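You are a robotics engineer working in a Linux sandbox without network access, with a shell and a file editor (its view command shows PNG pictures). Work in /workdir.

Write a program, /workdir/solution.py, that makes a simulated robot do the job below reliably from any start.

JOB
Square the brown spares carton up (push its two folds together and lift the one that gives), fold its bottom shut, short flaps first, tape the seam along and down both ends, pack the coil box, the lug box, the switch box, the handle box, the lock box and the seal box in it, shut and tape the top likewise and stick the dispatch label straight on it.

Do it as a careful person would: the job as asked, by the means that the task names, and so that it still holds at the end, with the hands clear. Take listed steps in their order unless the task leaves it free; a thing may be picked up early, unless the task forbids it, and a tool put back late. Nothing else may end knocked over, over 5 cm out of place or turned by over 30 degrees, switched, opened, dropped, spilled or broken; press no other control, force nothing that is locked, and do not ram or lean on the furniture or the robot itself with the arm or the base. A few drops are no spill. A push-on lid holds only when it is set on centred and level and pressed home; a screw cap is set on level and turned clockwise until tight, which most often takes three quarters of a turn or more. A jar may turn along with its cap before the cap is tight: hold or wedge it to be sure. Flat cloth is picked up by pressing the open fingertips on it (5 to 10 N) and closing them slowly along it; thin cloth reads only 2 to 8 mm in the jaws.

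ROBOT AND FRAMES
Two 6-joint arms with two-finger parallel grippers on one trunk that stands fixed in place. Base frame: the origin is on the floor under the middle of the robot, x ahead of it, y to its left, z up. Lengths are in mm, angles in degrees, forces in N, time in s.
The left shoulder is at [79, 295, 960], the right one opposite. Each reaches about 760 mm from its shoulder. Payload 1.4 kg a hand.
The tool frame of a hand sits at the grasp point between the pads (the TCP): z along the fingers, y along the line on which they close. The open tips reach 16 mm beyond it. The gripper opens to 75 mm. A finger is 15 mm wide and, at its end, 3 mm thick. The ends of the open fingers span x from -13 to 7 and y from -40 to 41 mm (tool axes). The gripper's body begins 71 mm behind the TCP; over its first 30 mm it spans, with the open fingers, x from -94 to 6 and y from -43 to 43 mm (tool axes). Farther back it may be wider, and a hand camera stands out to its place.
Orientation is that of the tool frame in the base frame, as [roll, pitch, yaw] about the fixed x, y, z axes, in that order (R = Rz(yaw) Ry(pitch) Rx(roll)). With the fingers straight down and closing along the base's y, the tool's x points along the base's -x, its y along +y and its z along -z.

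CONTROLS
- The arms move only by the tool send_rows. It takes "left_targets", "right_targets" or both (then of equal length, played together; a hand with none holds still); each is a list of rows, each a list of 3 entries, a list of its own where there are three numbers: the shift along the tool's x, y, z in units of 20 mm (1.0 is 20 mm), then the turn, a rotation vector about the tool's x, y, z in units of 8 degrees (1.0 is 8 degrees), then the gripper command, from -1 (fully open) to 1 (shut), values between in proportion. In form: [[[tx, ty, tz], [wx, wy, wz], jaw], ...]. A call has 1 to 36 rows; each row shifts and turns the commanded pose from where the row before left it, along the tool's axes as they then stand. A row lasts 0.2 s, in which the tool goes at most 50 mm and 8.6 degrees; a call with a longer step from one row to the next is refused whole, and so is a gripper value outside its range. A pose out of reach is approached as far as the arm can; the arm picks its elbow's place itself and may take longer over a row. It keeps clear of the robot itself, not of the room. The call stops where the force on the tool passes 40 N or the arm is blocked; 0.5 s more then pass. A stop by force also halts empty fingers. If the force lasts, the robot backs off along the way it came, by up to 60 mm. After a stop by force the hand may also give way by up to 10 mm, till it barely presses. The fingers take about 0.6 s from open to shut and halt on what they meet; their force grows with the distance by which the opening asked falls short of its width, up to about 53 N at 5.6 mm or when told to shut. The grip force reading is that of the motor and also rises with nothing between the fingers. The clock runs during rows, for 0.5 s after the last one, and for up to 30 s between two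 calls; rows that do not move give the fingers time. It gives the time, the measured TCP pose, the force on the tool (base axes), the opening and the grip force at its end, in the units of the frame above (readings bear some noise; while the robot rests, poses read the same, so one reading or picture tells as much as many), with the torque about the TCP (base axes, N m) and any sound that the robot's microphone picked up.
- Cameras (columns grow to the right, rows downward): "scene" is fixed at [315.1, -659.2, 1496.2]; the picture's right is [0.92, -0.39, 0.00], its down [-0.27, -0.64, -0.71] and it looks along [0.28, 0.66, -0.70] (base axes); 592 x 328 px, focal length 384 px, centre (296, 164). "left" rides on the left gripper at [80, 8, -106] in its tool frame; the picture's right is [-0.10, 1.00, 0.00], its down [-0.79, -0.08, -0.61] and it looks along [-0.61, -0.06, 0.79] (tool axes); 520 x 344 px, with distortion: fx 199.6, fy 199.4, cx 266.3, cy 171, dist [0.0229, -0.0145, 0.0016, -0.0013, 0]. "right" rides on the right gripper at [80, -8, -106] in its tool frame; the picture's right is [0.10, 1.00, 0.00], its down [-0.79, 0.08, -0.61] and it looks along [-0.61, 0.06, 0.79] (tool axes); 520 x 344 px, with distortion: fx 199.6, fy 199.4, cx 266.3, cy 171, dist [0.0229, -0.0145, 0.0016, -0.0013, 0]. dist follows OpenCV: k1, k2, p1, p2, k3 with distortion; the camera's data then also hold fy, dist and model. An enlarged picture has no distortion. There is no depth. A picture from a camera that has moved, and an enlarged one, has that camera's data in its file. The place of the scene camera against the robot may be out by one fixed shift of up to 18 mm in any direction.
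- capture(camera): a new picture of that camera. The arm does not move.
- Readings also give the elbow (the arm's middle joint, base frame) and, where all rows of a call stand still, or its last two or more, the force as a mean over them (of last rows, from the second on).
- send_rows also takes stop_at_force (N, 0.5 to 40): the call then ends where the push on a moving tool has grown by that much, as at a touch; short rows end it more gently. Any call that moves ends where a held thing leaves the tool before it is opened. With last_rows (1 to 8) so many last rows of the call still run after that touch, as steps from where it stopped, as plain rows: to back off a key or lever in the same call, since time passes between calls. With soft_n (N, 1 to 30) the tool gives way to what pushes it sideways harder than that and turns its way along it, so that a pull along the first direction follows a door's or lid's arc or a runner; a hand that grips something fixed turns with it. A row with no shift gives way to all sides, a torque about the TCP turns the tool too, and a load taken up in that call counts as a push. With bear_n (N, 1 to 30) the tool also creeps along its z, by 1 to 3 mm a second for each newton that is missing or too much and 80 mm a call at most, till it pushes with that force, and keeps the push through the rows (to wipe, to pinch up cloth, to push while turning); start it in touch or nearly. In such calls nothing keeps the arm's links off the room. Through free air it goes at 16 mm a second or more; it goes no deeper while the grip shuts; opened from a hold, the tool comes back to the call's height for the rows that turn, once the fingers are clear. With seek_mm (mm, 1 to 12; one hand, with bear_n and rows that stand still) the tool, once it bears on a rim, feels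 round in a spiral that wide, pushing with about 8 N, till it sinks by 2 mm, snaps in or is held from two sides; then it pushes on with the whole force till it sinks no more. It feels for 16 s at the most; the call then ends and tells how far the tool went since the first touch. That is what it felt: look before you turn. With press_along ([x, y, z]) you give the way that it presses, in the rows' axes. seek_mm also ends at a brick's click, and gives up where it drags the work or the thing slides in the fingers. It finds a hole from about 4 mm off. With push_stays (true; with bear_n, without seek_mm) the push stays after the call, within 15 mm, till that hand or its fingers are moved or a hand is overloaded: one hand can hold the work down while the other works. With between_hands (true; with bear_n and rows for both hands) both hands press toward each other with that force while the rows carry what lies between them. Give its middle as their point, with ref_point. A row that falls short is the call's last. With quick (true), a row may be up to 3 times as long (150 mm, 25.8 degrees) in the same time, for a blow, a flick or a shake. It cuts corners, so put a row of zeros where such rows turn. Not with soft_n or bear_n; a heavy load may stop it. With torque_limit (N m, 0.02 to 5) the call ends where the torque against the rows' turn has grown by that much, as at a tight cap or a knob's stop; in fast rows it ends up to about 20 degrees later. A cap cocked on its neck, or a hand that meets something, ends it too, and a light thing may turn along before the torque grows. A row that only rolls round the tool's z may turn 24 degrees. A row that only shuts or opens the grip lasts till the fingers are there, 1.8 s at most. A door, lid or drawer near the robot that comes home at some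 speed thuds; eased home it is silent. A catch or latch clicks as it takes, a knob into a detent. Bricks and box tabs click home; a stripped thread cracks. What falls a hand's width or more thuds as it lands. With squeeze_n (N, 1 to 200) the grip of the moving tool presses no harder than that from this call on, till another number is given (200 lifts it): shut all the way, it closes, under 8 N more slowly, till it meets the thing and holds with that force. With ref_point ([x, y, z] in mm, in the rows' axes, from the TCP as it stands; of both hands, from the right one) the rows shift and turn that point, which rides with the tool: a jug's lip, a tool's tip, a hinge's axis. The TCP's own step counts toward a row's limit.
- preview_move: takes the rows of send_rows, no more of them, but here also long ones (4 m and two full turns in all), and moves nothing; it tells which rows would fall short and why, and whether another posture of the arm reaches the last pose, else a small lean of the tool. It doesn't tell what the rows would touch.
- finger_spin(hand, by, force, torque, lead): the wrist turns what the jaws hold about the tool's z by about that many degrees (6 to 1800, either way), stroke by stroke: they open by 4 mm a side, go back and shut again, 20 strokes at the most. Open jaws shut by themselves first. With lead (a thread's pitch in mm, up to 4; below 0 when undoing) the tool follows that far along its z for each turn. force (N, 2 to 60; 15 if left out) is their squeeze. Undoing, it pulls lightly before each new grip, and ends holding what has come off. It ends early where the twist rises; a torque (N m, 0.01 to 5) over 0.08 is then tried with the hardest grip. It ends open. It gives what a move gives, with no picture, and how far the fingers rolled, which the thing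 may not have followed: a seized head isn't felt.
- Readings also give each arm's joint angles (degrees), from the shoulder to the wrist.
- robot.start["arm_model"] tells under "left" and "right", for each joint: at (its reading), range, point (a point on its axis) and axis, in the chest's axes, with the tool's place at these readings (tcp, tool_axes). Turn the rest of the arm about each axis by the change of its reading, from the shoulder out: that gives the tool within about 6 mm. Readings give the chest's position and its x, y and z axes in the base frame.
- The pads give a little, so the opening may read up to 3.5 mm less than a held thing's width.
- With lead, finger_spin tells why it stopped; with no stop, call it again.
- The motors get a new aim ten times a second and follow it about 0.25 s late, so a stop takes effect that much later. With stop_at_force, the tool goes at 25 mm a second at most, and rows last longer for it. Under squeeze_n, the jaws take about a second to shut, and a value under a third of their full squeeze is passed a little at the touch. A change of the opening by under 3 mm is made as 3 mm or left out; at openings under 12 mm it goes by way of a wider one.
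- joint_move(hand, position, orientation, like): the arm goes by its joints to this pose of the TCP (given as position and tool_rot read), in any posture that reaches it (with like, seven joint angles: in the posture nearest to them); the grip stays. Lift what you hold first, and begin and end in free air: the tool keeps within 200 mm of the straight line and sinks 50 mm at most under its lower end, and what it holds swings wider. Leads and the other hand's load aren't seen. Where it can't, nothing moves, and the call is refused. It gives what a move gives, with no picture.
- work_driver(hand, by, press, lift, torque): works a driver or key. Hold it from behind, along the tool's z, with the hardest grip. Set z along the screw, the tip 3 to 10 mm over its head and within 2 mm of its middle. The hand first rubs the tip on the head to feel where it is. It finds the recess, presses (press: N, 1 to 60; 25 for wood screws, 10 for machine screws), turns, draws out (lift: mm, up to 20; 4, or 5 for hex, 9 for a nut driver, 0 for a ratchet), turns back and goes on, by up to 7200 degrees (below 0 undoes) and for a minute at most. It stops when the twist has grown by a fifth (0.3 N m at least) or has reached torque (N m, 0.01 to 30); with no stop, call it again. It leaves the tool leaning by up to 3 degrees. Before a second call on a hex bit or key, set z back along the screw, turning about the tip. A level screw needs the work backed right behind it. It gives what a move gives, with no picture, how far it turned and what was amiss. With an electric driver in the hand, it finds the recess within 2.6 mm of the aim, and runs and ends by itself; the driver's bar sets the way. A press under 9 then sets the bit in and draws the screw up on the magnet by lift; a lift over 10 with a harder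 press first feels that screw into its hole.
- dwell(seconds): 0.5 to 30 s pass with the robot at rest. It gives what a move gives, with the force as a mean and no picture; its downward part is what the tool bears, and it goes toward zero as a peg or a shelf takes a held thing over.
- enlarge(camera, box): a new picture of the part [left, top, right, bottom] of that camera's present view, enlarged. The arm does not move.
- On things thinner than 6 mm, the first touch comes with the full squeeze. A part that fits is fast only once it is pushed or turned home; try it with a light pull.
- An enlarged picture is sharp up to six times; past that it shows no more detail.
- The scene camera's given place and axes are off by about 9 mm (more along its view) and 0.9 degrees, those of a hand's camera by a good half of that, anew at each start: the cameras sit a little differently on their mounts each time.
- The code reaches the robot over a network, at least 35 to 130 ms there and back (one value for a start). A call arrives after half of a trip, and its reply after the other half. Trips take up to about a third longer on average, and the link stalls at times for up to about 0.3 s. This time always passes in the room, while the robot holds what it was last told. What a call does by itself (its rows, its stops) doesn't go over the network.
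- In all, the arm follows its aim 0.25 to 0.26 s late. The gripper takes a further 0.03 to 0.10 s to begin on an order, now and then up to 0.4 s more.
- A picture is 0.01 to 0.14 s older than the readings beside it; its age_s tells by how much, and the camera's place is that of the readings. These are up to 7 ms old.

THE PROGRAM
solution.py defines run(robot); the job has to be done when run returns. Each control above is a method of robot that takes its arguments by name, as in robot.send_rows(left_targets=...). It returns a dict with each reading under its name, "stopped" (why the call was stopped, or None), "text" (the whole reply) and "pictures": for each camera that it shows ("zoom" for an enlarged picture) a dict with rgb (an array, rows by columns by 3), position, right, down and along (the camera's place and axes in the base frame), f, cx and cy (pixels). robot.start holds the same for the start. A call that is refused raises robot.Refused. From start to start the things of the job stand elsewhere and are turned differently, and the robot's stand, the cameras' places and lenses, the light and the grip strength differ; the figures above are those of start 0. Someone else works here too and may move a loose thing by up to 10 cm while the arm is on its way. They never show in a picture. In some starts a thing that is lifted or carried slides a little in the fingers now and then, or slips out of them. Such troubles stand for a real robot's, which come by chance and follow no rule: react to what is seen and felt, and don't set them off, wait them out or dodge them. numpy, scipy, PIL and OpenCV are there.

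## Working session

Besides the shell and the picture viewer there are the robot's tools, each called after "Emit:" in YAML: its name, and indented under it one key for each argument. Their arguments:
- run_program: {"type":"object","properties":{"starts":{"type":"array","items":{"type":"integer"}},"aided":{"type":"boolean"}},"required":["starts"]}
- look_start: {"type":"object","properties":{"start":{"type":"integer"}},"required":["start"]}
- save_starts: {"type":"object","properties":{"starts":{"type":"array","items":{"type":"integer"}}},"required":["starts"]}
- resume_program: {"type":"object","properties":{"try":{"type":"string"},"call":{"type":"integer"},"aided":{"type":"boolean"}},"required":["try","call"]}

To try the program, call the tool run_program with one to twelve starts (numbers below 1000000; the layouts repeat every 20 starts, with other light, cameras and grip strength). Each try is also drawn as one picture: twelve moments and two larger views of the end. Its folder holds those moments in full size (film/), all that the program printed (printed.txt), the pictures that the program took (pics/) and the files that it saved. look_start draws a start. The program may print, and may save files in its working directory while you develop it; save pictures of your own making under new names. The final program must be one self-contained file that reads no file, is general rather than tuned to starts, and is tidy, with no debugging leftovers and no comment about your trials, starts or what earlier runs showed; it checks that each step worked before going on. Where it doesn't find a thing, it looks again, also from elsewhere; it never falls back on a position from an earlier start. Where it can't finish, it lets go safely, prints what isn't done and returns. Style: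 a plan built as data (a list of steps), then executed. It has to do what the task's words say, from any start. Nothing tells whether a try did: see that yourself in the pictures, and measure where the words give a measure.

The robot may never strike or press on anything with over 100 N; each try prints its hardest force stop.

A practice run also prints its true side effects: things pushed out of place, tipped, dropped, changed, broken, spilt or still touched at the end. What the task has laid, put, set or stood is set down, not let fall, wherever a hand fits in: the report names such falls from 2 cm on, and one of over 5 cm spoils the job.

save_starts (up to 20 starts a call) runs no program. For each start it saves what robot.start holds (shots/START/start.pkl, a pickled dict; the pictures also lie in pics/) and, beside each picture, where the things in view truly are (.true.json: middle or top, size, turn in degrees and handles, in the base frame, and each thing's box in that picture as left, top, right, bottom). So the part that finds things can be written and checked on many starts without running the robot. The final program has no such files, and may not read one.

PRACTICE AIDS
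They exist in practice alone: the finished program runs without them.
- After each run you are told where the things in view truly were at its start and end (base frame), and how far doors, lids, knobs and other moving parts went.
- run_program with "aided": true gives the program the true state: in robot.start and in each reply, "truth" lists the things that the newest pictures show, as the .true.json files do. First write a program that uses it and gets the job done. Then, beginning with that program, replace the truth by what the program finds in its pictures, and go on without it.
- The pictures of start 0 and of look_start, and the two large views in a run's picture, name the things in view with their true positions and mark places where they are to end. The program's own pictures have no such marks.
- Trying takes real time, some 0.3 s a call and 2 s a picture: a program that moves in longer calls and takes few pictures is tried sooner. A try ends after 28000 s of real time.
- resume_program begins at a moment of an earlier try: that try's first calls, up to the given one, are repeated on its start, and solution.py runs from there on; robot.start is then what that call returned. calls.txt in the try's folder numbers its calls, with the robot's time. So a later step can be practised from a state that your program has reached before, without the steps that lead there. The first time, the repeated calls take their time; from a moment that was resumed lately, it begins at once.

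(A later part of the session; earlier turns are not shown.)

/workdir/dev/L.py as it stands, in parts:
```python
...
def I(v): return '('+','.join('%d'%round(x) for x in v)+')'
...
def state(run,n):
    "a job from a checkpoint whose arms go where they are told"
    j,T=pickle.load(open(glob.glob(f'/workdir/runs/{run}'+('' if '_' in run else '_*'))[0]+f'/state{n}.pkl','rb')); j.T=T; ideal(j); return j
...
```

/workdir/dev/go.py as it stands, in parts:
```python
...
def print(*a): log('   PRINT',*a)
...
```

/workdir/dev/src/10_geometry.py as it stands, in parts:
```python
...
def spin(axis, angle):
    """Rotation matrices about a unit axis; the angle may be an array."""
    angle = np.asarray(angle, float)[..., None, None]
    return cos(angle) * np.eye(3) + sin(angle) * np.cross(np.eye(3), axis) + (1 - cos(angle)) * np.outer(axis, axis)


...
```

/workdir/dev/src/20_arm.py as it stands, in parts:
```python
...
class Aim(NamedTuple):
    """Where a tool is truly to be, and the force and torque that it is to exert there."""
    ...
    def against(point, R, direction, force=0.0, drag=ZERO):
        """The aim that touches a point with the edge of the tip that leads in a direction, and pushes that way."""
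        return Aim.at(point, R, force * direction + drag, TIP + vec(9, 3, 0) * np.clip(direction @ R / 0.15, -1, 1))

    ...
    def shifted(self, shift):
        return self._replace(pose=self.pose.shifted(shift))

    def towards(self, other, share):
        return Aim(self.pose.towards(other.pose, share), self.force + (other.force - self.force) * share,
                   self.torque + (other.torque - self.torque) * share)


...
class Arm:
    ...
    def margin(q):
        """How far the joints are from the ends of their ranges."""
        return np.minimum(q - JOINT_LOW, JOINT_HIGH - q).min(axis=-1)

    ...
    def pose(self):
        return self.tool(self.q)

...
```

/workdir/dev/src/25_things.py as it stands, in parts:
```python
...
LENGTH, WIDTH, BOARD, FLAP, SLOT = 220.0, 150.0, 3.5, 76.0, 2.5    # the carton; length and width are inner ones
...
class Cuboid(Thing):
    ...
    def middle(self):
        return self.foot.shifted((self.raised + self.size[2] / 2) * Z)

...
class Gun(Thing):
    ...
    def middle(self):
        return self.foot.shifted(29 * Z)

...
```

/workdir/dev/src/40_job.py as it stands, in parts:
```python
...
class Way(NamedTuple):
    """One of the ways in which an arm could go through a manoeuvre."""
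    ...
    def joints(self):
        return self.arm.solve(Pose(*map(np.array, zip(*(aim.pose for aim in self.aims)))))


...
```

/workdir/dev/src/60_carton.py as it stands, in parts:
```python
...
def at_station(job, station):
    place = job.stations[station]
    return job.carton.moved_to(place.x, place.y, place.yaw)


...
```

```bash
cd /workdir/dev; cat src/20_arm.py src/40_job.py
```

```text
# -------------------------------------------------------------------------------------------------------- arms

JOINT_LOW = vec(-148, -88, 20, -88, -88, -118)
JOINT_HIGH = vec(148, 118, 175, 88, 88, 118)
JOINT_AXES = (Z, Y, Y, Y, -X, Z)
JOINT_SHIFTS = (ZERO, 20 * X, 264 * Z, vec(-60, 0, 245), 74 * Z, ZERO)
JOINT_GIVE = np.degrees(1 / vec(80, 80, 80, 10, 10, 10))    # degrees that a joint yields for each N m
FLEX = 0.055    # how far the links bend besides, as a share of that
LINK_WEIGHTS = ((1, 132 * Z, 14.4), (2, vec(-30, 0, 122), 9.6), (3, 59 * Z, 4.6), (5, 67 * Z, 9.8))
WRIST_TO_TCP = vec(44, 0, 166.3)
TIP = vec(-3, 0, 16)    # the middle of the fingers' ends, in the tool frame
OPEN = 75.0

# Balls (x, y, z, radius) that cover the links, the gripper's body with its camera, and one finger.
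LINK_BALLS = {0: [(0, 0, 30, 55)], 1: [(0, 0, 90, 38), (0, 0, 170, 38), (0, 0, 264, 55)],
              2: [(-55, 0, 20, 46), (-60, 0, 90, 35), (-60, 0, 140, 34), (-60, 0, 190, 35), (-60, 0, 245, 45)],
              3: [(0, 0, 74, 36), (-52, 0, 74, 29), (-82, 0, 74, 29), (-38, 0, 34, 32)]}
HAND_BALLS = [(-44, 0, -125, 33), (-78, 0, -116, 18), (8, 0, -120, 10), (32, 0, -117, 10), (56, 0, -115, 11),
              (83, 0, -112, 22)] + [(x, y, -86, 19) for x in (-10, -44, -78) for y in (-27, 0, 27)]
FINGER_BALLS = [(2, 1, 11, 5), (-9, 1, 11, 5), (-2, 2, -4, 8), (-15, 2, -8, 8), (-3, 1, -26, 9), (-25, 1, -27, 9),
                (-3, 2, -48, 10), (-40, 2, -44, 10), (-5, 6, -64, 12), (-60, 4, -57, 11), (-82, 6, -65, 12)]
FINGER_ENDS, LINKS = 12, 13    # so many of an arm's first balls cover the ends of its fingers, and of its last its links


def placed(frame, balls):
    """Local balls as they lie in a frame, or in each of an array of frames."""
    balls = np.asarray(balls, float)
    centres = frame.p[..., None, :] + balls[:, :3] @ np.swapaxes(frame.R, -1, -2)
    return np.concatenate([centres, np.broadcast_to(balls[:, 3:], centres.shape[:-1] + (1,))], axis=-1)


class Aim(NamedTuple):
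    """Where a tool is truly to be, and the force and torque that it is to exert there."""
    pose: Pose
    force: np.ndarray = ZERO
    torque: np.ndarray = ZERO

    @staticmethod
    def at(point, R, force=ZERO, part=TIP):
        """The aim that brings a part of the tool, by default its tip, to a point and pushes with it."""
        lever = R @ part
        return Aim(Pose(point - lever, R), force, np.cross(lever, force) / 1000)

    @staticmethod
    def against(point, R, direction, force=0.0, drag=ZERO):
        """The aim that touches a point with the edge of the tip that leads in a direction, and pushes that way."""
        return Aim.at(point, R, force * direction + drag, TIP + vec(9, 3, 0) * np.clip(direction @ R / 0.15, -1, 1))

    def relaxed(self):
        return Aim(self.pose)

    def shifted(self, shift):
        return self._replace(pose=self.pose.shifted(shift))

    def towards(self, other, share):
        return Aim(self.pose.towards(other.pose, share), self.force + (other.force - self.force) * share,
                   self.torque + (other.torque - self.torque) * share)


class Load(NamedTuple):
    """What a hand carries: balls that cover it, its weight and its centre of mass, in the tool frame."""
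    balls: tuple = ()
    weight: float = 0.0
    centre: np.ndarray = ZERO
    box: object = None


class Arm:
    """Kinematics and state of one arm. Joint angles are the links' true ones unless they are called `motor`."""

    def __init__(self, name):
        self.name = name
        self.side = 1 if name == 'left' else -1
        self.base = vec(60, 300 * self.side, 960)
        self.offset = np.zeros(6)    # true less motor angles, found by the calibration
        self.flex = FLEX
        self.shift = ZERO            # true less given place of the base
        self.mount = Pose()          # the camera in the tool frame
        self.trim = np.zeros(6)      # added to the command to make up for friction
        self.load = Load()
        self.gap = OPEN
        self.aim = self.command = self.reading = None

    def frames(self, q):
        frame, frames = Pose(self.base + self.shift), []
        for joint in range(6):
            frame = frame @ Pose(JOINT_SHIFTS[joint], spin(JOINT_AXES[joint], q[..., joint]))
            frames.append(frame)
        return frames

    def tool(self, q):
        return self.frames(q)[-1] @ Pose(WRIST_TO_TCP)

    def solve(self, pose):
        """Joint angles for a pose; out of reach, the elbow comes out beyond its range."""
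        wrist = pose(-WRIST_TO_TCP) - self.base - self.shift
        yaw = atan(wrist[..., 1], wrist[..., 0])
        ahead, across = np.moveaxis(spin(Z, yaw)[..., :2], -1, 0)
        x, z = pose.R[..., 0], pose.R[..., 2]
        pitch = wrap(atan(dot(z, ahead), z[..., 2]) - 150) + 150
        out, up = dot(wrist, ahead) - 20 - 74 * sin(pitch), wrist[..., 2] - 74 * cos(pitch)
        fore = norm(JOINT_SHIFTS[3])
        bend = np.degrees(np.arccos(np.clip((out ** 2 + up ** 2 - 264 ** 2 - fore ** 2) / (2 * 264 * fore), -1, 1)))
        shoulder = atan(out, up) - atan(fore * sin(bend), 264 + fore * cos(bend))
        elbow = bend + atan(60, 245)
        level = ahead * cos(pitch)[..., None] - Z * sin(pitch)[..., None]
        return np.stack([yaw, shoulder, elbow, pitch - shoulder - elbow,
                         np.degrees(np.arcsin(np.clip(dot(z, across), -1, 1))),
                         atan(dot(x, np.cross(z, level)), dot(x, level))], axis=-1)

    @staticmethod
    def margin(q):
        """How far the joints are from the ends of their ranges."""
        return np.minimum(q - JOINT_LOW, JOINT_HIGH - q).min(axis=-1)

    def balls(self, q, gap=None, load=None):
        """Balls that cover the arm, its hand and its load."""
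        gap = self.gap if gap is None else gap
        frames = self.frames(q)
        hand = [(x, side * (y + gap / 2), z, r) for x, y, z, r in FINGER_BALLS for side in (-1, 1)]
        hand += HAND_BALLS + list((load or self.load).balls)
        links = [placed(frames[link], balls) for link, balls in LINK_BALLS.items()]
        return np.concatenate([placed(frames[-1] @ Pose(WRIST_TO_TCP), hand)] + links, axis=-2)

    @staticmethod
    def elbow_room(balls):
        """How far the hand and its load are from the same arm's shoulder and upper arm."""
        return separation(balls[..., :-LINKS, :], balls[..., -LINKS:4 - LINKS, :])

    def efforts(self, q, force=ZERO, torque=ZERO):
        """The joint torques that bear the arm itself, and those that bear its load and exert a wrench."""
        frames = self.frames(q)
        tool = frames[-1] @ Pose(WRIST_TO_TCP)
        axes = np.array([frame.R @ axis for frame, axis in zip(frames, JOINT_AXES)])
        origins = np.array([frame.p for frame in frames])

        def torques(point, push):
            return dot(axes, np.cross(point - origins, push)) / 1000

        own = sum(torques(frames[link](centre), weight * Z) * (np.arange(6) <= link)
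                  for link, centre, weight in LINK_WEIGHTS)
        return own, torques(tool.p, force) + axes @ torque + torques(tool(self.load.centre), self.load.weight * Z)

    def true_joints(self, motor, force=ZERO, torque=ZERO):
        return motor + self.offset - self.flex * JOINT_GIVE * sum(self.efforts(motor, force, torque))

    def command_for(self, aim):
        """The pose to command so that the soft joints come to rest at an aim."""
        q = self.solve(aim.pose)
        own, extra = self.efforts(q, aim.force, aim.torque)
        motor = q - self.offset + JOINT_GIVE * (self.flex * (own + extra) + extra) + self.trim
        if self.margin(q) < -6:
            raise Trouble(f'a place is out of reach of the {self.name} hand')
        return self.tool(np.clip(motor, JOINT_LOW, JOINT_HIGH)).shifted(-self.shift)

    @property
    def motor(self):
        return self.solve(self.reading.shifted(self.shift))

    @property
    def q(self):
        return self.true_joints(self.motor, self.aim.force, self.aim.torque)

    @property
    def pose(self):
        return self.tool(self.q)

    def is_at(self, aim):
        return (self.aim.pose.distance(aim.pose) < 1).all()


# ------------------------------------------------------------------------------------------------------ motion

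ROW_LIMIT = vec(48, 8.3)    # length and angle of one row
ROWS_PER_CALL = 36


class Rig:
    """Moves the two arms."""

    def __init__(self, robot):
        self.robot = robot
        self.left, self.right = self.arms = Arm('left'), Arm('right')
        self.reply = None
        self.sounds = []
        self.note(robot.start)
        for arm in self.arms:
            self.resume(arm)

    def note(self, reply):
        self.reply = reply
        if reply.get('heard'):
            self.sounds.append(str(reply['heard']))
        for arm in self.arms:
            turn = Rotation.from_euler('xyz', reply[f'{arm.name}_tool_rot'], degrees=True)
            arm.reading = Pose(vec(*reply[f'{arm.name}_position']), turn.as_matrix())

    @staticmethod
    def resume(arm):
        """Take up from where the arm is, as the robot does after a stop."""
        arm.command, arm.trim = arm.reading, np.zeros(6)
        arm.aim = Aim(arm.tool(np.clip(arm.true_joints(arm.motor), JOINT_LOW, JOINT_HIGH)))

    def opening(self, arm):
        return self.reply[f'{arm.name}_finger_gap']

    def send(self, commands, **options):
        """Play equally long lists of commanded poses, one list for each arm that moves."""
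        for first in range(0, max(map(len, commands.values())), ROWS_PER_CALL):
            targets = {}
            for arm, poses in commands.items():
                rows = targets[f'{arm.name}_targets'] = []
                for pose in poses[first:first + ROWS_PER_CALL]:
                    step, arm.command = arm.command.inverse() @ pose, pose
                    rows.append([(step.p / 20).tolist(), (to_rotvec(step.R) / 8).tolist(), 1 - 2 * arm.gap / OPEN])
            self.note(self.robot.send_rows(**targets, **options))
            fault = self.reply['stopped'] or next((key for key in self.reply if 'out of reach' in key), None)
            if fault:
                for arm in commands:
                    self.resume(arm)
                raise Trouble(fault)

    def move(self, paths, speed=30, **options):
        """Take each arm straight through its list of aims, in step with the other, at `speed` mm a row."""
        pace = vec(speed, min(speed / 3, 8))
        commands = {arm: [arm.command] for arm in paths}
        stations = {arm: [arm.aim] + list(path) for arm, path in paths.items()}
        for leg in range(max(map(len, paths.values()))):
            ends = {arm: (aims[min(leg, len(aims) - 1)], aims[min(leg + 1, len(aims) - 1)])
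                    for arm, aims in stations.items()}
            rows = max(max(arm.command_for(a).distance(arm.command_for(b)) / pace) for arm, (a, b) in ends.items())
            for share in np.linspace(0, 1, int(rows) + 2)[1:]:
                poses = {arm: arm.command_for(a.towards(b, share)) for arm, (a, b) in ends.items()}
                self.append_rows(commands, poses)
        for arm, aims in stations.items():
            arm.aim = aims[-1]
        self.send({arm: poses[1:] for arm, poses in commands.items()}, **options)

    @staticmethod
    def append_rows(commands, poses):
        """Extend the commands to the given poses in as many rows as the row limit calls for."""
        rows = int(max((commands[arm][-1].distance(pose) / ROW_LIMIT).max() for arm, pose in poses.items())) + 1
        for arm, pose in poses.items():
            last = commands[arm][-1]
            commands[arm] += [last.towards(pose, row / rows) for row in range(1, rows + 1)]

    def track(self, paths, speed, part=TIP, free=np.eye(3)):
        """Move in contact, making up at each aim for the last one's error in the directions that are free."""
        def corrected(arm, aim):
            trials = (aim.shifted(share * shifts[arm]) for share in (1, 0.6, 0.3))
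            return next((trial for trial in trials if arm.margin(arm.solve(trial.pose)) > -2), aim)

        shifts = dict.fromkeys(paths, ZERO)
        for aims in zip(*paths.values()):
            self.move({arm: [corrected(arm, aim)] for arm, aim in zip(paths, aims)}, speed)
            for arm, aim in zip(paths, aims):
                error = aim.pose(part) - arm.pose(part)
                if norm(error) > 45:
                    raise Trouble(f'something holds the {arm.name} hand back')
                shifts[arm] = np.clip(shifts[arm] + 0.7 * free @ error, -20, 20)

    def settle(self, *arms):
        """In free air, make up for what friction has left between the hands and their aims."""
        for _ in range(3):
            off = [arm for arm in arms if (arm.pose.distance(arm.aim.pose) > (1.5, 1.0)).any()]
            if not off:
                return
            for arm in off:
                arm.trim = np.clip(arm.trim + 0.8 * (arm.solve(arm.aim.pose) - arm.q), -2, 2)
            self.move({arm: [arm.aim] for arm in off})

    def grip(self, arm, gap, squeeze=200):
        """Open or shut the jaws; gives the opening that they reach."""
        arm.gap = float(gap)
        self.send({arm: [arm.command] * 3}, squeeze_n=squeeze)
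        return self.opening(arm)

    def wait(self, seconds):
        self.note(self.robot.dwell(seconds=seconds))

    def other(self, arm):
        return self.right if arm is self.left else self.left

    def route(self, arm, goal, blocks):
        """Joint angles that lead to a goal clear of the blocks and of the other arm."""
        start, other = arm.solve(arm.aim.pose), self.other(arm).balls(self.other(arm).q)

        def room(q):
            balls = arm.balls(q)
            outreach = dot(arm.frames(q)[-1].p - arm.base, spin(Z, q[..., 0])[..., 0]) - 20
            return np.min([clearance(balls, blocks), separation(balls, other) - 25, arm.elbow_room(balls), outreach], axis=0)

        def sampled(corners):
            return np.concatenate([np.linspace(a, b, int(abs(b - a).max() / 3) + 2)[1:]
                                   for a, b in zip(corners, corners[1:])])

        def raised(q, share):
            return q + share * (vec(q[0], -25, 95, 60, 0, q[5]) - q)

        shares = sorted(itertools.product((0, 0.2, 0.45, 0.7, 1), repeat=2), key=sum)
        detours = [[raised(start, a), raised(goal, b)] for a, b in shares]
        scatter = np.random.default_rng(0).normal(0, 25, (60, 6))
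        detours += [[np.clip(raised((start + goal) / 2, 0.5) + d, JOINT_LOW + 5, JOINT_HIGH - 5)] for d in scatter]
        at_start, at_goal = room(start), room(goal)
        for wanted in (30, 12, 3):
            for detour in detours:
                path = sampled([start, *detour, goal])
                near_ends = np.minimum(at_start + 0.5 * abs(path - start).max(axis=1),
                                       at_goal + 0.5 * abs(path - goal).max(axis=1))
                if (room(path) >= np.minimum(wanted, near_ends - 4)).all():
                    return path
        raise Trouble(f'no free way for the {arm.name} arm')

    def swing(self, arm, goal, blocks, speed=45):
        """Go through free air to some joint angles."""
        if arm.margin(goal) < -1:
            raise Trouble(f'a place is out of reach of the {arm.name} hand')
        if abs(goal - arm.solve(arm.aim.pose)).max() < 0.1:
            return
        arm.trim = np.zeros(6)
        commands = {arm: [arm.command]}
        poses = [arm.command_for(Aim(arm.tool(q))) for q in self.route(arm, goal, blocks)]
        for pose, following in zip(poses, poses[1:]):
            if (commands[arm][-1].distance(following) > ROW_LIMIT * speed / 48).any():
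                self.append_rows(commands, {arm: pose})
        self.append_rows(commands, {arm: poses[-1]})
        arm.aim = Aim(arm.tool(goal))
        self.send({arm: commands[arm][1:] + poses[-1:]})


# --------------------------------------------------------------------------------------------------- workplace

# Joint angles of the right arm; the left one mirrors them.
SURVEY = np.array([(-25, 10, 90, 80, 0, 0), (-35, 42, 55, 78, 10, 70), (-15, 22, 95, 45, 45, 95),
                   (0, -15, 125, 20, 15, 40), (10, 45, 45, 82, -5, 5), (25, 40, 60, 65, -35, -80),
                   (15, 10, 120, 0, -35, -100), (20, -20, 100, 70, 0, 0)])
ASIDE = vec(-25, -25, 100, 70, 0, 0)
BODY = [Block.between((-300, -420, 0), (175, 420, 893)), Block.between((-300, -70, 0), (55, 70, 2000))]    # trunk and mast
REST = {'gun': vec(-35, -20, 140, -15, 0, 0), 'left': vec(-20, -20, 100, 70, 0, 0), 'right': vec(6, -35, 102, 84, 0, -22)}


def rests(arm):
    return arm.is_at(Aim(arm.tool(REST[arm.name])))


def mirrored(arm, q):
    return q * vec(-arm.side, 1, 1, 1, -arm.side, -arm.side)


class Way(NamedTuple):
    """One of the ways in which an arm could go through a manoeuvre."""
    arm: Arm
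    aims: list
    gap: float = 0.0
    cost: float = 0.0
    note: object = None

    def joints(self):
        return self.arm.solve(Pose(*map(np.array, zip(*(aim.pose for aim in self.aims)))))


class Job:
    """The robot and all that it knows about its workplace."""

    def __init__(self, robot):
        self.rig = Rig(robot)
        self.left, self.right = self.arms = self.rig.arms
        self.cameras = Cameras(self.rig)
        self.edge, self.left_end, self.right_end = 200.0, 2000.0, -2000.0
        self.things = {}     # what stands on the table, by name
        self.packed = {}     # the boxes in the carton, by their places in its frame
        self.stations = {}   # where the carton is worked on
        self.gun_place = self.held_gun = self.held_label = None
        self.wall_bend = 140 # how far the walls are bent in order to come back square
        self.attempt = 0     # how often the present step has failed

    @property
    def carton(self):
        return self.things['carton']

    @property
    def carton_weight(self):
        return 1 + 1.1 * len(self.packed)

    def update_carton(self, **changes):
        self.things['carton'] = replace(self.carton, **changes)

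    @property
    def table(self):
        return Block.between((self.edge - 10, -2000, 0), (2000, 2000, TABLE if self.things else TABLE + 90))

    def obstacles(self, *but):
        wall = Block.between((0, self.right_end - 200, 0), (2000, self.right_end, 2000))
        return [wall, *BODY] + [block for name, thing in self.things.items() if name not in but for block in thing.blocks()]

    def swing(self, arm, goal):
        """Go through free air to a pose or to joint angles; a resting arm makes way."""
        goal, other = arm.solve(goal) if isinstance(goal, Pose) else goal, self.rig.other(arm)
        blocks = self.obstacles() + [self.table]
        if rests(other) and separation(arm.balls(goal), other.balls(other.q)) < 90:
            self.rig.swing(other, mirrored(other, ASIDE), blocks)
        self.rig.swing(arm, goal, blocks)

    def rest(self, *arms):
        """Take the arms out of the way, to where their cameras overlook the table."""
        for arm in arms or self.arms:
            self.swing(arm, REST['gun' if arm.load.weight else arm.name])

    def look(self, thing, margin=60, cameras=None):
        """Close-ups of a thing and its surroundings from the scene's camera (None) and the hands'."""
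        points, margin = np.concatenate(thing.solids()), vec(margin, margin, 0)
        around = Block.between(points.min(axis=0) - margin, points.max(axis=0) + margin)
        views = [self.cameras.close_up(camera, around) for camera in cameras or (None, *self.arms)]
        if not any(views):
            raise Trouble('no camera faces the work')
        return [view for view in views if view]

    def look_at_load(self, arm, thing):
        """Close-ups of what a hand carries, which is otherwise masked along with the arm."""
        load, arm.load = arm.load, arm.load._replace(balls=())
        try:
            return self.look(thing, 25, (None, self.right))
        finally:
            arm.load = load

    def peer_at(self, point, normal, seed):
        """Take a hand's camera, by a short way, to where it has a clear view of a spot on a surface."""
        choices = []
        for arm, other in itertools.permutations(self.arms):
            q = np.random.default_rng(seed).uniform(JOINT_LOW + 10, JOINT_HIGH - 10, (300000, 6))
            camera = arm.tool(q) @ arm.mount
            sight = point - camera.p
            local = (sight[:, None] @ camera.R)[:, 0]
            facing = (abs(local[:, :2]) < local[:, 2:] * (1, 0.6)).all(axis=1) & (unit(sight) @ normal < -0.5)
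            facing &= abs(norm(sight) - 290) < 130
            balls, others = arm.balls(q[facing]), other.balls(other.q)
            line = np.linspace(camera.p[facing] + 45 * unit(sight[facing]), point, 20, axis=1)
            beam = np.insert(line, 3, np.linspace(8, 30, 20), axis=-1)
            room = np.min([separation(beam, balls), separation(beam, others), separation(balls, others) - 90,
                           arm.elbow_room(balls) - 30, clearance(balls, self.obstacles() + [self.table]) - 30], axis=0)
            choices += [(norm(each - arm.q), arm, each) for each in q[facing][room > 0]]
        _, arm, q = needed(min(choices, key=lambda choice: choice[0], default=None), 'get a clear view')
        self.swing(arm, q)
        return arm

    def rate(self, way, touching=(), scenes=None):
        """How easy a way is, or each of an array of ways, from 0 (at a joint's limit or grazing something) to 1.

        The fingers may touch the table and the things named in `touching`, but the rest of the arm may not.
        Where these things move, `scenes` gives their blocks for each aim.
        """
        q = way.joints()
        ease = np.minimum((way.arm.margin(q).min(axis=0) - 3) / 10, 1)
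        if np.all(ease < 0):
            return ease
        balls = way.arm.balls(q, way.gap)
        body = way.arm.balls(q, way.gap, Load())[..., FINGER_ENDS:, :]
        room = [*clearance(balls, self.obstacles(*touching)) - 3, *clearance(body, [self.table])]
        if scenes is not None:
            room += [clearance(part, blocks) for part, blocks in zip(body, scenes)]
        else:
            room += [clearance(body, self.things[name].blocks()).min(axis=0) for name in touching]
        return np.minimum(ease, np.min(room, axis=0) / 15)

    def merit(self, ways, touching=()):
        """The ease less the cost of the best of some ways."""
        rated = ((self.rate(way, touching), way.cost) for way in ways)
        return max((ease - cost for ease, cost in rated if ease > 0), default=-99)

    def choose(self, ways, touching=(), scenes=None):
        """The best of some ways, while the other arm stays where it is."""
        best, best_score = None, -np.inf
        for way in sorted(ways, key=lambda way: way.cost):
            if 1 - way.cost <= best_score:
                break
            ease, other = self.rate(way, touching, scenes), self.rig.other(way.arm)
            if ease > 0 and not rests(other):
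                ease = min(ease, apart(way.arm.balls(way.joints(), way.gap), other.balls(other.q)))
            if ease > 0 and ease - way.cost > best_score:
                best, best_score = way, ease - way.cost
        return best

    def choose_pair(self, ways, touching=(), scenes=None):
        """The best ways for the left and the right arm to go through together."""
        rated = sorted(((self.rate(way, touching, scenes), way) for way in ways), key=lambda pair: pair[1].cost - pair[0])
        sides = [[(ease, way) for ease, way in rated if way.arm is arm and ease > 0][:30] for arm in self.arms]
        sides = [[(ease, way, way.arm.balls(way.joints(), way.gap)) for ease, way in side] for side in sides]
        best, best_score = None, -np.inf
        for (ease_a, a, balls_a), (ease_b, b, balls_b) in itertools.product(*sides):
            eases = ease_a, ease_b, apart(balls_a, balls_b)
            score = min(eases) + sum(eases) / 3 - a.cost - b.cost
            if min(eases) > 0 and score > best_score:
                best, best_score = (a, b), score
        return best

    def begin(self, *ways):
        """Go through free air to the ways' first aims."""
        for way in ways:
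            if not way.arm.load.balls:
                way.arm.gap = way.gap
            self.swing(way.arm, way.aims[0].pose)
        self.rig.settle(*(way.arm for way in ways))

    def follow(self, ways, first, last=None, speed=12):
        """Go through a part of the ways' aims, given as for a slice."""
        self.rig.move({way.arm: way.aims[first:last] for way in ways}, speed)


def apart(balls, others):
    """How well two arms keep out of each other's way, up to 1."""
    return min((separation(balls, others).min() - 15) / 30, 1)


def needed(found, what):
    if found is None:
        raise Trouble(f'there is no way to {what}')
    return found


def bearing(arm, point):
    """The heading from an arm's base to a point."""
    return atan(point[1] - arm.base[1], point[0] - arm.base[0])


def survey(job):
    """Look around, calibrate arms and cameras, and find everything."""
    views, job.things = [], {}
    for arm in job.arms:
        arm.gap = 0
        for q in SURVEY + np.random.default_rng(job.attempt).normal(0, 2 * job.attempt, SURVEY.shape):
            job.swing(arm, mirrored(arm, np.clip(q, JOINT_LOW + 5, JOINT_HIGH - 5)))
            views.append(job.cameras.take(arm))
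    views.append(job.cameras.take())
    size = np.tile(views[-1].shape[::-1], 2)
    views += [job.cameras.take(box=vec(x, y, x + 0.45, y + 0.45) * size) for x in (0.15, 0.5) for y in (0.1, 0.5)]
    calibration = Calibration(job.cameras, views)
    calibration.refine((0.12, 0.08, 0.05, 0.03, 0.02, 0.012, 0.008, 0.006, 0.005, 0.005))
    job.cameras.find_casts(views)
    if calibration.refine((0.02, 0.012, 0.008, 0.005, 0.005, 0.005), find_flat_carton(views)) > 0.002:
        raise Trouble('the pictures do not agree with each other')
    job.edge, job.left_end, job.right_end = find_table(views)
    feeder, label = find_feeder(views, job.edge)
    job.things = {'carton': find_flat_carton(views), 'card': find_card(views, job.edge), 'gun': find_gun(views),
                  'feeder': feeder, 'label': label}
    job.gun_place = job.things['gun']
    note_boxes(job, views)
    lay_out(job)


def lay_out(job):
    job.stations = {station: choose_station(job, station) for station in STATIONS}


def all_found(job):
    return all(name in job.things for name in BOXES)
```

```bash
cd /workdir/dev; cat src/90_plan.py; cat L.py lay.py feas.py b.py
```

```text
# ---------------------------------------------------------------------------------------------------- the plan

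class Step(NamedTuple):
    name: str
    act: Callable
    done: Callable    # looks or feels whether the step has worked
    args: tuple = ()
    at: str = None    # the station where the carton has to be
    tries: int = 4


PLAN = [
    Step('find everything', survey, all_found),
    Step('make room', make_room, room_made),
    Step('slide the flat carton into reach', slide_flat, flat_in_place, tries=6),
    Step('make room there', make_room, room_made),
    Step('push the folds together', open_up, opened),
    Step('square the carton up', overbend, square),
    Step('turn its bottom up', stand_up, standing, at='turning'),
    Step('fold the short bottom flaps', fold_short, short_folded, at='turning'),
    Step('turn the carton for taping its bottom', lift_over, arrived, ('taping',)),
    Step('fold the long bottom flaps', fold_long, long_folded, at='taping'),
    Step('fetch the tape gun', fetch_gun, has_gun),
    *(Step(f'tape the {name} of the bottom', tape, taped, (name,), 'taping') for name in STRETCHES),
    Step('lay the tape gun down', lay_gun_down, gun_down),
    Step('turn the carton back', lift_over, arrived, ('turning',)),
    Step('lay it down', lay_down, lying),
    Step('stand it on its bottom', stand_up, standing, at='turning'),
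    *(Step(f'pack the {name} box', pack, packed, (name,), 'turning') for name in ('coil', 'lug', 'switch', 'handle')),
    Step('bring the carton between the hands', lift_over, arrived, ('packing',)),
    *(Step(f'pack the {name} box', pack, packed, (name,), 'packing') for name in ('lock', 'seal')),
    Step('fold the short top flaps', fold_short, short_folded, at='packing'),
    Step('turn the carton for taping its top', lift_over, arrived, ('taping',)),
    Step('fold the long top flaps', fold_long, long_folded, at='taping'),
    Step('fetch the tape gun again', fetch_gun, has_gun),
    *(Step(f'tape the {name} of the top', tape, taped, (name,), 'taping') for name in STRETCHES),
    Step('lay the tape gun down again', lay_gun_down, gun_down),
    Step('put it back in its place', return_gun, gun_returned),
    Step('take the label', take_label, has_label, at='taping'),
    Step('lay it on the carton', lay_label, labelled, tries=1),
    Step('rub it down', rub_label, labelled, tries=2),
]


def back_off(job):
    """After a fault, let go of what is not being carried and draw the hands back."""
    for arm in job.arms:
        opening = job.rig.opening(arm)
        if opening < 12 and not job.held_label:
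            arm.load = Load()
        if not arm.load.balls and opening > arm.gap + 2:
            job.rig.grip(arm, min(opening + 20, OPEN))
    paths = {}
    for arm in job.arms:
        here = Aim(arm.tool(np.clip(arm.q, JOINT_LOW, JOINT_HIGH)))
        away = here.shifted(35 * Z - 35 * here.pose.R[:, 2])
        if here.pose.p[2] < TABLE + 280 and job.rate(Way(arm, [away], arm.gap), job.things, []) > 0:
            paths[arm] = [here, away]
    if paths:
        job.rig.move(paths, 10)


def empty_hands(job):
    """Set down whatever the hands still carry."""
    if has_gun(job):
        lay_gun_down(job)
    job.rest()


def recover(job):
    back_off(job)
    for arm in job.arms:
        if arm.load.box:
            set_box_down(job, arm)


def guarded(job, action, *args):
    """Gives what an action gives; where it fails, tells why and gets the hands clear."""
    for call in [lambda: action(job, *args)] + [lambda: recover(job)] * 3:
        try:
            return call()
        except (Trouble, job.rig.robot.Refused) as trouble:
            print(f'Trouble: {trouble}')
    return None


def carry_out(job, step):
    """Act, after bringing the carton back if it has strayed from the step's station."""
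    if step.at and not is_at_station(job, step.at, *((38, 14) if job.attempt < 2 else (12, 4))):
        empty_hands(job)
        lift_over(job, step.at)
        see_carton(job)
    step.act(job, *step.args)


def perform(job, step):
    """Repeat a step until its check passes or its tries are used up."""
    for job.attempt in range(step.tries):
        guarded(job, carry_out, step)
        if guarded(job, step.done, *step.args):
            return True
    return False


def run(robot):
    job = Job(robot)
    for number, step in enumerate(PLAN):
        if not perform(job, step):
            guarded(job, empty_hands)
            print('Not done: ' + '; '.join(left.name for left in PLAN[number:]))
            return
    print('Done: the carton is packed, taped and labelled.')
import glob,pickle,json,sys,os,time
exec(compile(''.join(open(f).read() for f in sorted(glob.glob('/workdir/dev/src/*.py'))),'src','exec'))
np.set_printoptions(precision=1,suppress=True,linewidth=170)
def I(v): return '('+','.join('%d'%round(x) for x in v)+')'
def loadviews(run): return pickle.load(open(glob.glob(f'/workdir/runs/{run}'+('' if '_' in run else '_*'))[0]+'/views.pkl','rb'))
def mont(ims,cols,sc=1,out='/workdir/pics/m.png'):
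    ims=[cv2.resize(i,None,fx=sc,fy=sc,interpolation=cv2.INTER_AREA if sc<1 else cv2.INTER_CUBIC) for i in ims]; ims=[i if i.ndim==3 else np.dstack([i]*3) for i in ims]
    H=max(i.shape[0] for i in ims);W=max(i.shape[1] for i in ims); M=np.zeros(((len(ims)+cols-1)//cols*H,cols*W,3),np.uint8)
    for k,i in enumerate(ims): M[k//cols*H:k//cols*H+i.shape[0],k%cols*W:k%cols*W+i.shape[1]]=i
    cv2.imwrite(out,M[:,:,::-1])
EDG=[(a,b) for a in range(8) for b in range(a) if bin(a^b).count('1')==1]
def draw(v,blocks,k=1,col=(255,0,0),im=None):
    im=cv2.resize(v.rgb,None,fx=k,fy=k,interpolation=cv2.INTER_CUBIC) if im is None else im
    for b in blocks:
        if (v.pose.local(b.corners())[:,2]<10).any(): continue
        P=(((v.project(b.corners())+.5)*k-.5)*16).round().astype(int)
        for i,j in EDG: cv2.line(im,tuple(map(int,P[i])),tuple(map(int,P[j])),col,1,cv2.LINE_AA,4)
    return im
def tblock(t): return Block(Pose(vec(*t['centre']),spin(Z,t['yaw'])),vec(*t['size'])/2)
log=print
exec(open('/workdir/dev/why.py').read()); WHY=1
def state(run,n):
    "a job from a checkpoint whose arms go where they are told"
    j,T=pickle.load(open(glob.glob(f'/workdir/runs/{run}'+('' if '_' in run else '_*'))[0]+f'/state{n}.pkl','rb')); j.T=T; ideal(j); return j
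def ideal(j):
    def send(commands,**k):
        for a,p in commands.items(): a.command=a.reading=p[-1]
    j.rig.send=send; j.rig.wait=lambda s:0
    globals().update(see_carton=lambda job,*a,**k:(job.rest(),job.carton)[1], locate_box=lambda job,n:job.things[n])
def calls(run,a,b):
    for n,k,r,T in pickle.load(open(glob.glob(f'/workdir/runs/{run}'+('' if '_' in run else '_*'))[0]+'/log.pkl','rb')):
        if a<=n<=b and k in('send_rows','dwell'): print(n,r['t'],*[h[0]+I(r[h+'_position'])+I(r[h+'_ft_force']) for h in('left','right')],T.get('carton',{}).get('centre'),r.get('heard',''))
def ideal_gun(j):
    def grasp(job,way): job.begin(way); job.rig.move({job.right:way.aims[1:2]})
    globals().update(locate_gun=lambda job:job.things['gun'],grasp_gun=grasp); j.rig.opening=lambda a:25
def dry(j,a,b=None):
    ideal_gun(j); globals().update(see_held_gun=lambda job:0)
    for k,s in list(enumerate(PLAN))[a:b]:
        if WHY: print(k,s.name)
        j.rest(); s.act(j,*s.args)
def ideal_boxes(j):
    op={}
    def grip(a,gap,squeeze=200):
        a.gap=gap; w=gap
        if squeeze==BOX_SQUEEZE:
            b=min((j.things[n] for n in BOXES if n in j.things),key=lambda b:norm(b.middle.p-a.aim.pose.p)); w=b.size[int(abs(a.aim.pose.R[:,1]@b.foot.R[:,1])>.7)]
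        elif gap==0: w=25
        op[a]=w; return w
    j.rig.grip=grip; j.rig.opening=lambda a:op.get(a,25)
def dry(j,a,b=None):
    ideal_gun(j); ideal_boxes(j); globals().update(see_held_gun=lambda job:0)
    for k,s in list(enumerate(PLAN))[a:b]:
        j.k=k
        if WHY: print(k,s.name)
        j.rest(); s.act(j,*s.args)
def perfect():
    Rig.track=lambda s,paths,speed,*a,**k:s.move(paths,speed); Rig.settle=lambda s,*a:0
    Arm.q=property(lambda a:a.solve(a.aim.pose))
from L import *
import L
def layout(s):
    T={}
    for f in glob.glob(f'/workdir/shots/{s}/**/*.true.json',recursive=True):
        d=json.load(open(f)); d=d if isinstance(d,list) else d.get('things',d.get('truth'))
        for t in d: T[t['name'].replace('brown spares ','').replace('carton ','')]=t
    return T
def surveyed(s):
    for d in sorted(glob.glob('/workdir/runs/*_start*'))[::-1]:
        if int(d.split('start')[-1])%20==s and int(os.path.basename(d)[:3])>=65 and os.path.exists(d+'/state38.pkl'): return state(os.path.basename(d),38)
def mkjob(s):
    f=f'/workdir/dev/cache/job{s}.pkl'; j=surveyed(s)
    if j is None:
      if not os.path.exists(f):
        r=lambda:0; r.start=pickle.load(open(f'/workdir/shots/{s}/start.pkl','rb')); j=Job(r); r.capture=lambda camera:r.start
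        V=[j.cameras.take()]; j.cameras.find_casts(V); T=layout(s)
        j.edge,j.left_end,_=find_table(V); j.right_end=j.left_end-1500
        t=T['inside']; c=vec(*t['top'])+spin(Z,t['yaw'])@vec(75,45,0); l=T['dispatch label']
        lab=Cuboid(*l['centre'][:2],l['yaw'],tuple(LABEL_SIZE),74.5); g=T.get('blue tape gun',{'centre':(j.edge+200,c[1]-430,0),'yaw':15}); gc=vec(*g['centre'])+spin(Z,g['yaw'])@vec(37.5,9.5,0)
        j.things={'carton':Carton(c[0],c[1],t['yaw']),'card':find_card(V,j.edge),'gun':Gun(gc[0],gc[1],g['yaw']),'feeder':Cuboid(*lab.foot(26*Y)[:2],lab.yaw,tuple(FEEDER_SIZE)),'label':lab}
        for n in BOXES: j.things[n]=Cuboid(*T[n+' box']['centre'][:2],T[n+' box']['yaw'],BOXES[n][1])
        j.gun_place=j.things['gun']; j.rig.robot=j.rig.reply=None
        for a in j.arms: a.reading=a.tool(REST[a.name]); j.rig.resume(a)
        pickle.dump(j,open(f,'wb'))
      j=pickle.load(open(f,'rb')); ideal(j)
    L.lay_out(j); return j
def plan_view(j,extra=(),tag=''):
    im=np.full((190,300,3),255,np.uint8); px=lambda P:np.int32(np.stack([(600-P[...,1])/4,(920-P[...,0])/4],-1)); pt=lambda *p:tuple(map(int,px(vec(*p))))
    cv2.rectangle(im,pt(j.edge,j.left_end),pt(999,-900),(238,232,225),-1)
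    for y in range(-800,600,100): cv2.line(im,pt(100,y),pt(950,y),(120,120,255) if y==0 else (205,205,205))
    for x in range(200,950,100): cv2.line(im,pt(x,-820),pt(x,600),(120,120,255) if x==400 else (205,205,205))
    for n,t in j.things.items():
        for b in t.blocks(): cv2.fillConvexPoly(im,cv2.convexHull(px(b.corners())),{'carton':(210,170,110),'gun':(0,0,255),'coil':(200,200,0),'lug':(0,160,0),'switch':(0,80,220),'handle':(220,0,0),'lock':(255,128,0),'seal':(150,0,180),'card':(170,170,170)}.get(n,(60,60,60)))
    for b in extra: cv2.polylines(im,[cv2.convexHull(px(b.corners()))],True,(0,0,0))
    cv2.putText(im,str(tag),(5,15),0,.5,(0,0,0)); cv2.rectangle(im,(0,0),(299,189),(0,0,0)); return im
if __name__=='__main__':
    J=[mkjob(s) for s in range(20)]
    print([(s,int(j.edge),int(j.left_end)) for s,j in enumerate(J)])
    mont([plan_view(j,work_zone(j),s) for s,j in enumerate(J)],5)
from lay import *
import traceback
L.WHY=0; E={}; perfect()
def rec(f):
    def g(j,ways,touching=(),scenes=None):
        r=f(j,ways,touching,scenes)
        if r is not None:
            ws=[r] if isinstance(r,Way) else r; e=min(j.rate(w,touching,scenes) for w in ws)
            if len(ws)==2: e=min(e,apart(*[w.arm.balls(w.joints(),w.gap) for w in ws]))
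            E[j.k]=min(E.get(j.k,1),e)
        return r
    return g
Job.choose=rec(Job.choose); Job.choose_pair=rec(Job.choose_pair)
MOVES=[]
_mb=L.move_box
def mb(j,n): MOVES.append(n[:2]); _mb(j,n)
L.move_box=mb
def whole(j,a=1,b=len(PLAN),skip=()):
    E.clear(); MOVES.clear(); t=time.time(); L.find_feeder=lambda *a:(j.things['feeder'],j.things['label']); j.look=lambda *a,**k:[]; msg=''
    try:
        for k in range(a,b):
            if k in skip: continue
            if PLAN[k].act is lay_label:
                j.k=k; j.begin(needed(j.choose(laying_ways(j), ['carton'], []), 'bring label')); lay_label(j)
            else: dry(j,k,k+1)
            if k==2: dry(j,2,3)
            if k==1 and boxes_in_the_way(j): dry(j,1,2); msg+='again '+str(boxes_in_the_way(j))
    except Trouble as e: msg+='FAIL %d %s %s'%(j.k,e,[f.name for f in traceback.extract_tb(e.__traceback__)][2:])
    return ' '.join('%d:%.2f'%(k,e) for k,e in E.items() if e<.3)+' '+','.join(MOVES)+' '+msg+' %ds'%(time.time()-t)
if __name__=='__main__':
    for s in (map(int,sys.argv[1:]) if sys.argv[1:] else range(20)):
        j=mkjob(s); print(s,*[n[:2]+I((c.x,c.y)) for n,c in j.stations.items() if c!=STATIONS[n][0]],whole(j),flush=True)
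"b.py EXP [RUN CALL] : build a dev solution.py"
import sys,glob,base64,zlib
extra=''.join(a+'\n' for a in sys.argv if '=' in a); sys.argv=[a for a in sys.argv if '=' not in a]
src=''.join(open(f).read() for f in sorted(glob.glob('/workdir/dev/src/*.py')))
if sys.argv[1]=='final': out=src.rstrip()+'\n'
else:
    res=None
    if len(sys.argv)>2:
        d=glob.glob(f'/workdir/runs/{sys.argv[2]}'+('' if '_' in sys.argv[2] else '_*'))[0]; res=(int(sys.argv[3]),base64.b64encode(zlib.compress(open(f'{d}/state{sys.argv[3]}.pkl','rb').read())))
    out="__name__='L';"+src+f'RESUME={res!r}\n'+open('/workdir/dev/tail.py').read()+open('/workdir/dev/why.py').read()+open(f'/workdir/dev/{sys.argv[1]}.py').read()+extra
compile(out,'s','exec'); open('/workdir/solution.py','w').write(out)
import subprocess
r=subprocess.run([sys.executable,'-c','''
import runpy,pickle,os
os.chdir('/tmp')
class R:
    start=pickle.load(open('/workdir/shots/0/start.pkl','rb')); Refused=KeyError
    def __getattr__(s,k):
        def f(**kw): print('smoke ok',k,flush=True); os._exit(0)
        return f
runpy.run_path('/workdir/solution.py')['run'](R()); print(open('log.txt').read()[-600:])
'''],capture_output=True,text=True); print((r.stdout+r.stderr)[-700:].strip())
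```

```bash
cd /workdir/dev; cat why.py go.py tail.py | head -130; cat > x_.py <<'E'
from L import *
import L
for run,n in (('070_start1',193),('070_start9',254),('070_start10',204)):
    j=state(run,n); c=j.carton; goal=at_station(j,'taping'); print(run,I((c.x,c.y,c.yaw)),I((goal.x,goal.y,goal.yaw)))
    poses=[c.middle]+[c.middle.towards(goal.middle,s).shifted(18*Z) for s in np.linspace(0,1,6)]+[goal.middle]
    for arm in j.arms:
      for lean in (20,28,38,50,60):
        best=[]
        for phase,flip in itertools.product(range(0,360,4),(0,180)):
            own = spin(X, phase) @ spin(Y, arm.side * lean) @ spin(Z, 90 + flip)
            aims = [Aim.against(pose(-arm.side * (LENGTH / 2 + BOARD) * X), pose.R @ own, arm.side * pose.R[:, 0]) for pose in poses]
            before, after = (-arm.side * pose.R[:, 0] for pose in (poses[0], poses[-1]))
            w=Way(arm,[aims[0].shifted(30*before),*aims,aims[-1].shifted(30*after)]); m=arm.margin(w.joints())
            best.append((m[1:-1].min(),m.min(),phase,flip))
        print(arm.name,lean,I(max(best)),I(max(best,key=lambda b:b[1])))
E
python3 x_.py
```

```text
def why(j,w,touching=(),scenes=None):
    a=w.arm; q=w.joints(); B=a.balls(q,w.gap); b=a.balls(q,w.gap,Load())[:,FINGER_ENDS:]; m=np.minimum(q-JOINT_LOW,JOINT_HIGH-q); o=j.rig.other(a)
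    near=min([(clearance(B,t.blocks()).min(),n) for n,t in j.things.items() if n not in touching]+[(99,'')])
    own=[clearance(x,s) for x,s in zip(b,scenes)] if scenes is not None else clearance(b,[k for n in touching for k in j.things[n].blocks()]) if touching else []
    return f'{a.name[0]} {w.note if type(w.note) is tuple else ""} cost{w.cost:.2f} margin{I(m.min(1))} q{m.min(0).argmin()+1} {near[1]}={near[0]:.0f} table={clearance(b,[j.table]).min():.0f} own{I(own)} sep={separation(B,o.balls(o.q)).min():.0f}'
def _why(f):
    def g(j,ways,touching=(),scenes=None,**k):
        ways=list(ways); r=f(j,ways,touching,scenes,**k)
        if r is None and touching and ways:
            for a in j.arms:
                ws=[w for w in ways if w.arm is a]
                if ws: log('   NO WAY',why(j,max(ws,key=lambda w:j.rate(w,touching,scenes)),touching,scenes))
        elif r is not None and WHY:
            for w in ([r] if isinstance(r,Way) else r): log('   way',why(j,w,touching,scenes))
        return r
    return g
WHY=0
Job.choose=_why(Job.choose); Job.choose_pair=_why(Job.choose_pair)
STOP=99
FROM=None
TRIES=3
def print(*a): log('   PRINT',*a)
def _logged(f,tag):
    def g(job,*a):
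        t=time.process_time()
        if tag=='act': log('==',job.step,PLAN[job.step].name,'AGAIN %d'%job.attempt if job.attempt else '','#%d'%job.rig.robot.n)
        try: r=f(job,*a)
        except Exception as e: log('   EXC',tag,repr(e)[:150],'#%d'%job.rig.robot.n,[f.name for f in traceback.extract_tb(e.__traceback__) if len(f.name)>1]); raise
        if tag=='done' and 'carton' in job.things: report(job)
        if tag=='done' and not r: log('   NOT OK')
        return r
    return g
def experiment(job):
    job.step=getattr(job,'step',0) if FROM is None else FROM; t0=time.time()
    while job.step<min(STOP,len(PLAN)):
        s=PLAN[job.step]
        if not perform(job,s._replace(act=_logged(s.act,'act'),done=_logged(s.done,'done'),tries=min(TRIES,s.tries))): _print('FAILED',job.step,s.name); log('FAILED'); return
        job.step+=1; checkpoint(job)
    log('FINISHED real %d s'%(time.time()-t0))
# ---- dev harness
import sys,types,pickle,base64,zlib,time,traceback
np.set_printoptions(precision=1,suppress=True,linewidth=170)
def I(v): return '('+','.join('%d'%round(x) for x in v)+')'
_m=types.ModuleType('L'); _m.__dict__.update(globals()); sys.modules['L']=_m
Rig.__getstate__=lambda s:{k:v for k,v in s.__dict__.items() if k not in('robot','reply')}
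TRUTH={}; FRESH={}; LOG=[]; LOGF=open('log.txt','w',buffering=1); VIEWS=[]
_print=print
def log(*a): _print(*a,file=LOGF)
class Spy:
    def __init__(s,r,n): s.r=r; s.start=r.start; s.Refused=r.Refused; s.n=n; s.t=0; s.see(r.start)
    def see(s,r):
        T={t['name'].replace('brown spares ','').replace('carton ',''):t for t in r.get('truth',[])}; TRUTH.update(T); FRESH.update(T); return T
    def __getattr__(s,k):
        def f(**kw):
            s.n+=1; r=getattr(s.r,k)(**kw)
            if k in('send_rows','dwell'): FRESH.clear()
            T=s.see(r); s.t=r.get('t',s.t)
            ex={a:v for a,v in r.items() if not a.startswith(('left_','right_','chest')) and a not in('text','t','truth','pictures','arm_model') and 'joints allow' not in a and 'stopped in' not in a and 'so far' not in a and v is not None}
            if ex and ex.get('heard')!='rip' and k in('send_rows','dwell'): log('  !!',s.n,s.t,str(ex)[:200])
            LOG.append((s.n,k,{a:v for a,v in r.items() if a not in('text','pictures','truth')},T)); return r
        return f
def st():
    T=FRESH
    return ' '.join('%s=%d'%(''.join(w[0] for w in k.split()[:2]),t['now']) for k,t in sorted(T.items()) if 'now' in t and k!='back wall' and abs(t['now'])>=1 and not(k=='right wall' and 'left wall' in T))+(' c%s %d %d'%(I(T['carton']['centre']),T['carton']['yaw'],T['carton']['tilt']) if 'carton' in T else '')
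def show(rig,tag=''):
    log(tag,'#%d'%rig.robot.n,*['%s%s e%s F%s g%d'%(a.name[0],I(a.pose.p),I(a.pose.p-a.aim.pose.p),I(rig.reply[a.name+'_ft_force']),rig.opening(a)) for a in rig.arms],st())
_take=Cameras.take
def _spy_take(s,*a,**k):
    v=_take(s,*a,**k); v.n=s.rig.robot.n; VIEWS.append(v); return v
Cameras.take=_spy_take
def checkpoint(job,tag=''):
    job.rig.wait(.5); n=job.rig.robot.n; pickle.dump((job,TRUTH),open(f'state{n}.pkl','wb')); log('CHECKPOINT',n,tag,'t',job.rig.robot.t)
def dump(name,x): pickle.dump(x,open(name+'.pkl','wb'))
def run(robot):
    robot=Spy(robot,RESUME[0] if RESUME else 0)
    if RESUME:
        job,T=pickle.loads(zlib.decompress(base64.b64decode(RESUME[1]))); TRUTH.update({**T,**TRUTH}); job.rig.robot=robot; job.rig.note(robot.start)
    else: job=Job(robot)
    try: experiment(job)
    except Exception as e: log(traceback.format_exc()); _print('EXC',repr(e)[:200])
    dump('log',LOG); dump('views',(VIEWS,TRUTH,job))
def report(job):
    c=job.carton; t=TRUTH['carton']
    if not hasattr(job,'G'):
        tc=vec(*t['centre'])+75*spin(Z,t['yaw'])@X; job.G=c.foot@Carton(tc[0],tc[1],t['yaw']).foot.inverse()
        log('   edge',job.edge,job.left_end,job.right_end,'gauge',I(c.foot.p-tc),*[a.offset for a in job.arms])
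    log('   seen',I((c.x,c.y,c.yaw)),'corner %d'%c.corner,'lying'*c.lying,I((c.front,c.right,c.back,c.left)),'| true',st())
    bad=[(n,I(job.G(TRUTH[n+' box']['centre'])-job.things[n].middle.p)) for n in BOXES if n in job.things and n+' box' in TRUTH and norm(job.G(TRUTH[n+' box']['centre'])-job.things[n].middle.p)>11]
    if bad: log('   boxes off',bad)
    if 'gun' in job.things and 'blue tape gun' in FRESH:
        t=FRESH['blue tape gun']; g=job.things['gun']; e=job.G(t['centre'])-g.middle((-37.5,-9.5,0))
        if norm(e)>7 or abs(g.yaw-t['yaw'])>3: log('   gun off',I(e),g.yaw,t['yaw'])
def _traced(f):
    def g(s,*a,**k):
        try: return f(s,*a,**k)
        finally:
            if VERBOSE: show(s,'    '+f.__name__)
    return g
VERBOSE=0
Rig.move=_traced(Rig.move)
_wait=Rig.wait
def _w(s,t):
    _wait(s,t)
    if t>3: show(s,'    wait')
Rig.wait=_w
_report=report
def report(job):
    _report(job)
    if job.packed and 'inside' in TRUTH:
        t=TRUTH['inside']; F=Pose(vec(*t['top']),spin(Z,job.carton.yaw+wrap(t['yaw']-job.carton.yaw,180)))
        log('   carton err',I((job.carton.foot.p-job.G(F.p))[:2]),'in:',*['%s%s%d%s/%s'%(n[:2],I(F.local(vec(*b['centre']))-BOXES[n][1][2]/2*Z),wrap(b['yaw']-t['yaw']-90,180),' T%d'%b['tilt'] if b['tilt']>3 else '',I(job.packed[n].foot.p[:2])) for n in BOXES if n in job.packed for b in [TRUTH[n+' box']]])
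070_start1 (411,-146,-93) (408,-170,-34)
left 20 (7,6,172,0) (7,6,172,0)
left 28 (7,5,188,0) (7,5,184,0)
left 38 (12,8,216,0) (12,9,208,0)
left 50 (29,25,228,0) (29,25,228,0)
left 60 (33,31,212,0) (32,32,216,0)
right 20 (26,22,228,0) (22,22,232,0)
right 28 (8,0,240,0) (8,0,240,0)
right 38 (-28,-28,212,0) (-28,-28,212,0)
right 50 (-39,-39,200,0) (-39,-39,200,0)
right 60 (-48,-48,192,0) (-48,-48,192,0)
070_start9 (378,-156,-82) (418,-170,-34)
left 20 (9,7,172,0) (9,7,168,0)
left 28 (9,7,188,0) (8,7,184,0)
left 38 (14,10,220,0) (14,11,212,0)
left 50 (31,26,224,0) (30,28,228,0)
left 60 (32,30,208,0) (32,32,212,0)
right 20 (25,21,228,0) (23,23,232,0)
right 28 (8,-1,240,0) (8,-1,240,0)
right 38 (-22,-27,228,180) (-22,-27,220,180)
right 50 (-39,-39,200,0) (-39,-39,200,0)
right 60 (-48,-48,192,0) (-48,-48,192,0)
070_start10 (402,-152,-88) (428,-140,-34)
left 20 (12,11,168,0) (12,11,168,0)
left 28 (12,10,188,0) (12,10,184,0)
left 38 (18,13,224,0) (17,14,212,0)
left 50 (34,30,224,0) (34,30,224,0)
left 60 (32,30,204,0) (31,31,208,0)
right 20 (28,23,228,0) (24,24,232,0)
right 28 (15,5,244,0) (15,5,244,0)
right 38 (-25,-25,220,0) (-25,-25,220,0)
right 50 (-38,-38,204,0) (-38,-38,204,0)
right 60 (-47,-47,192,0) (-47,-47,192,0)
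```

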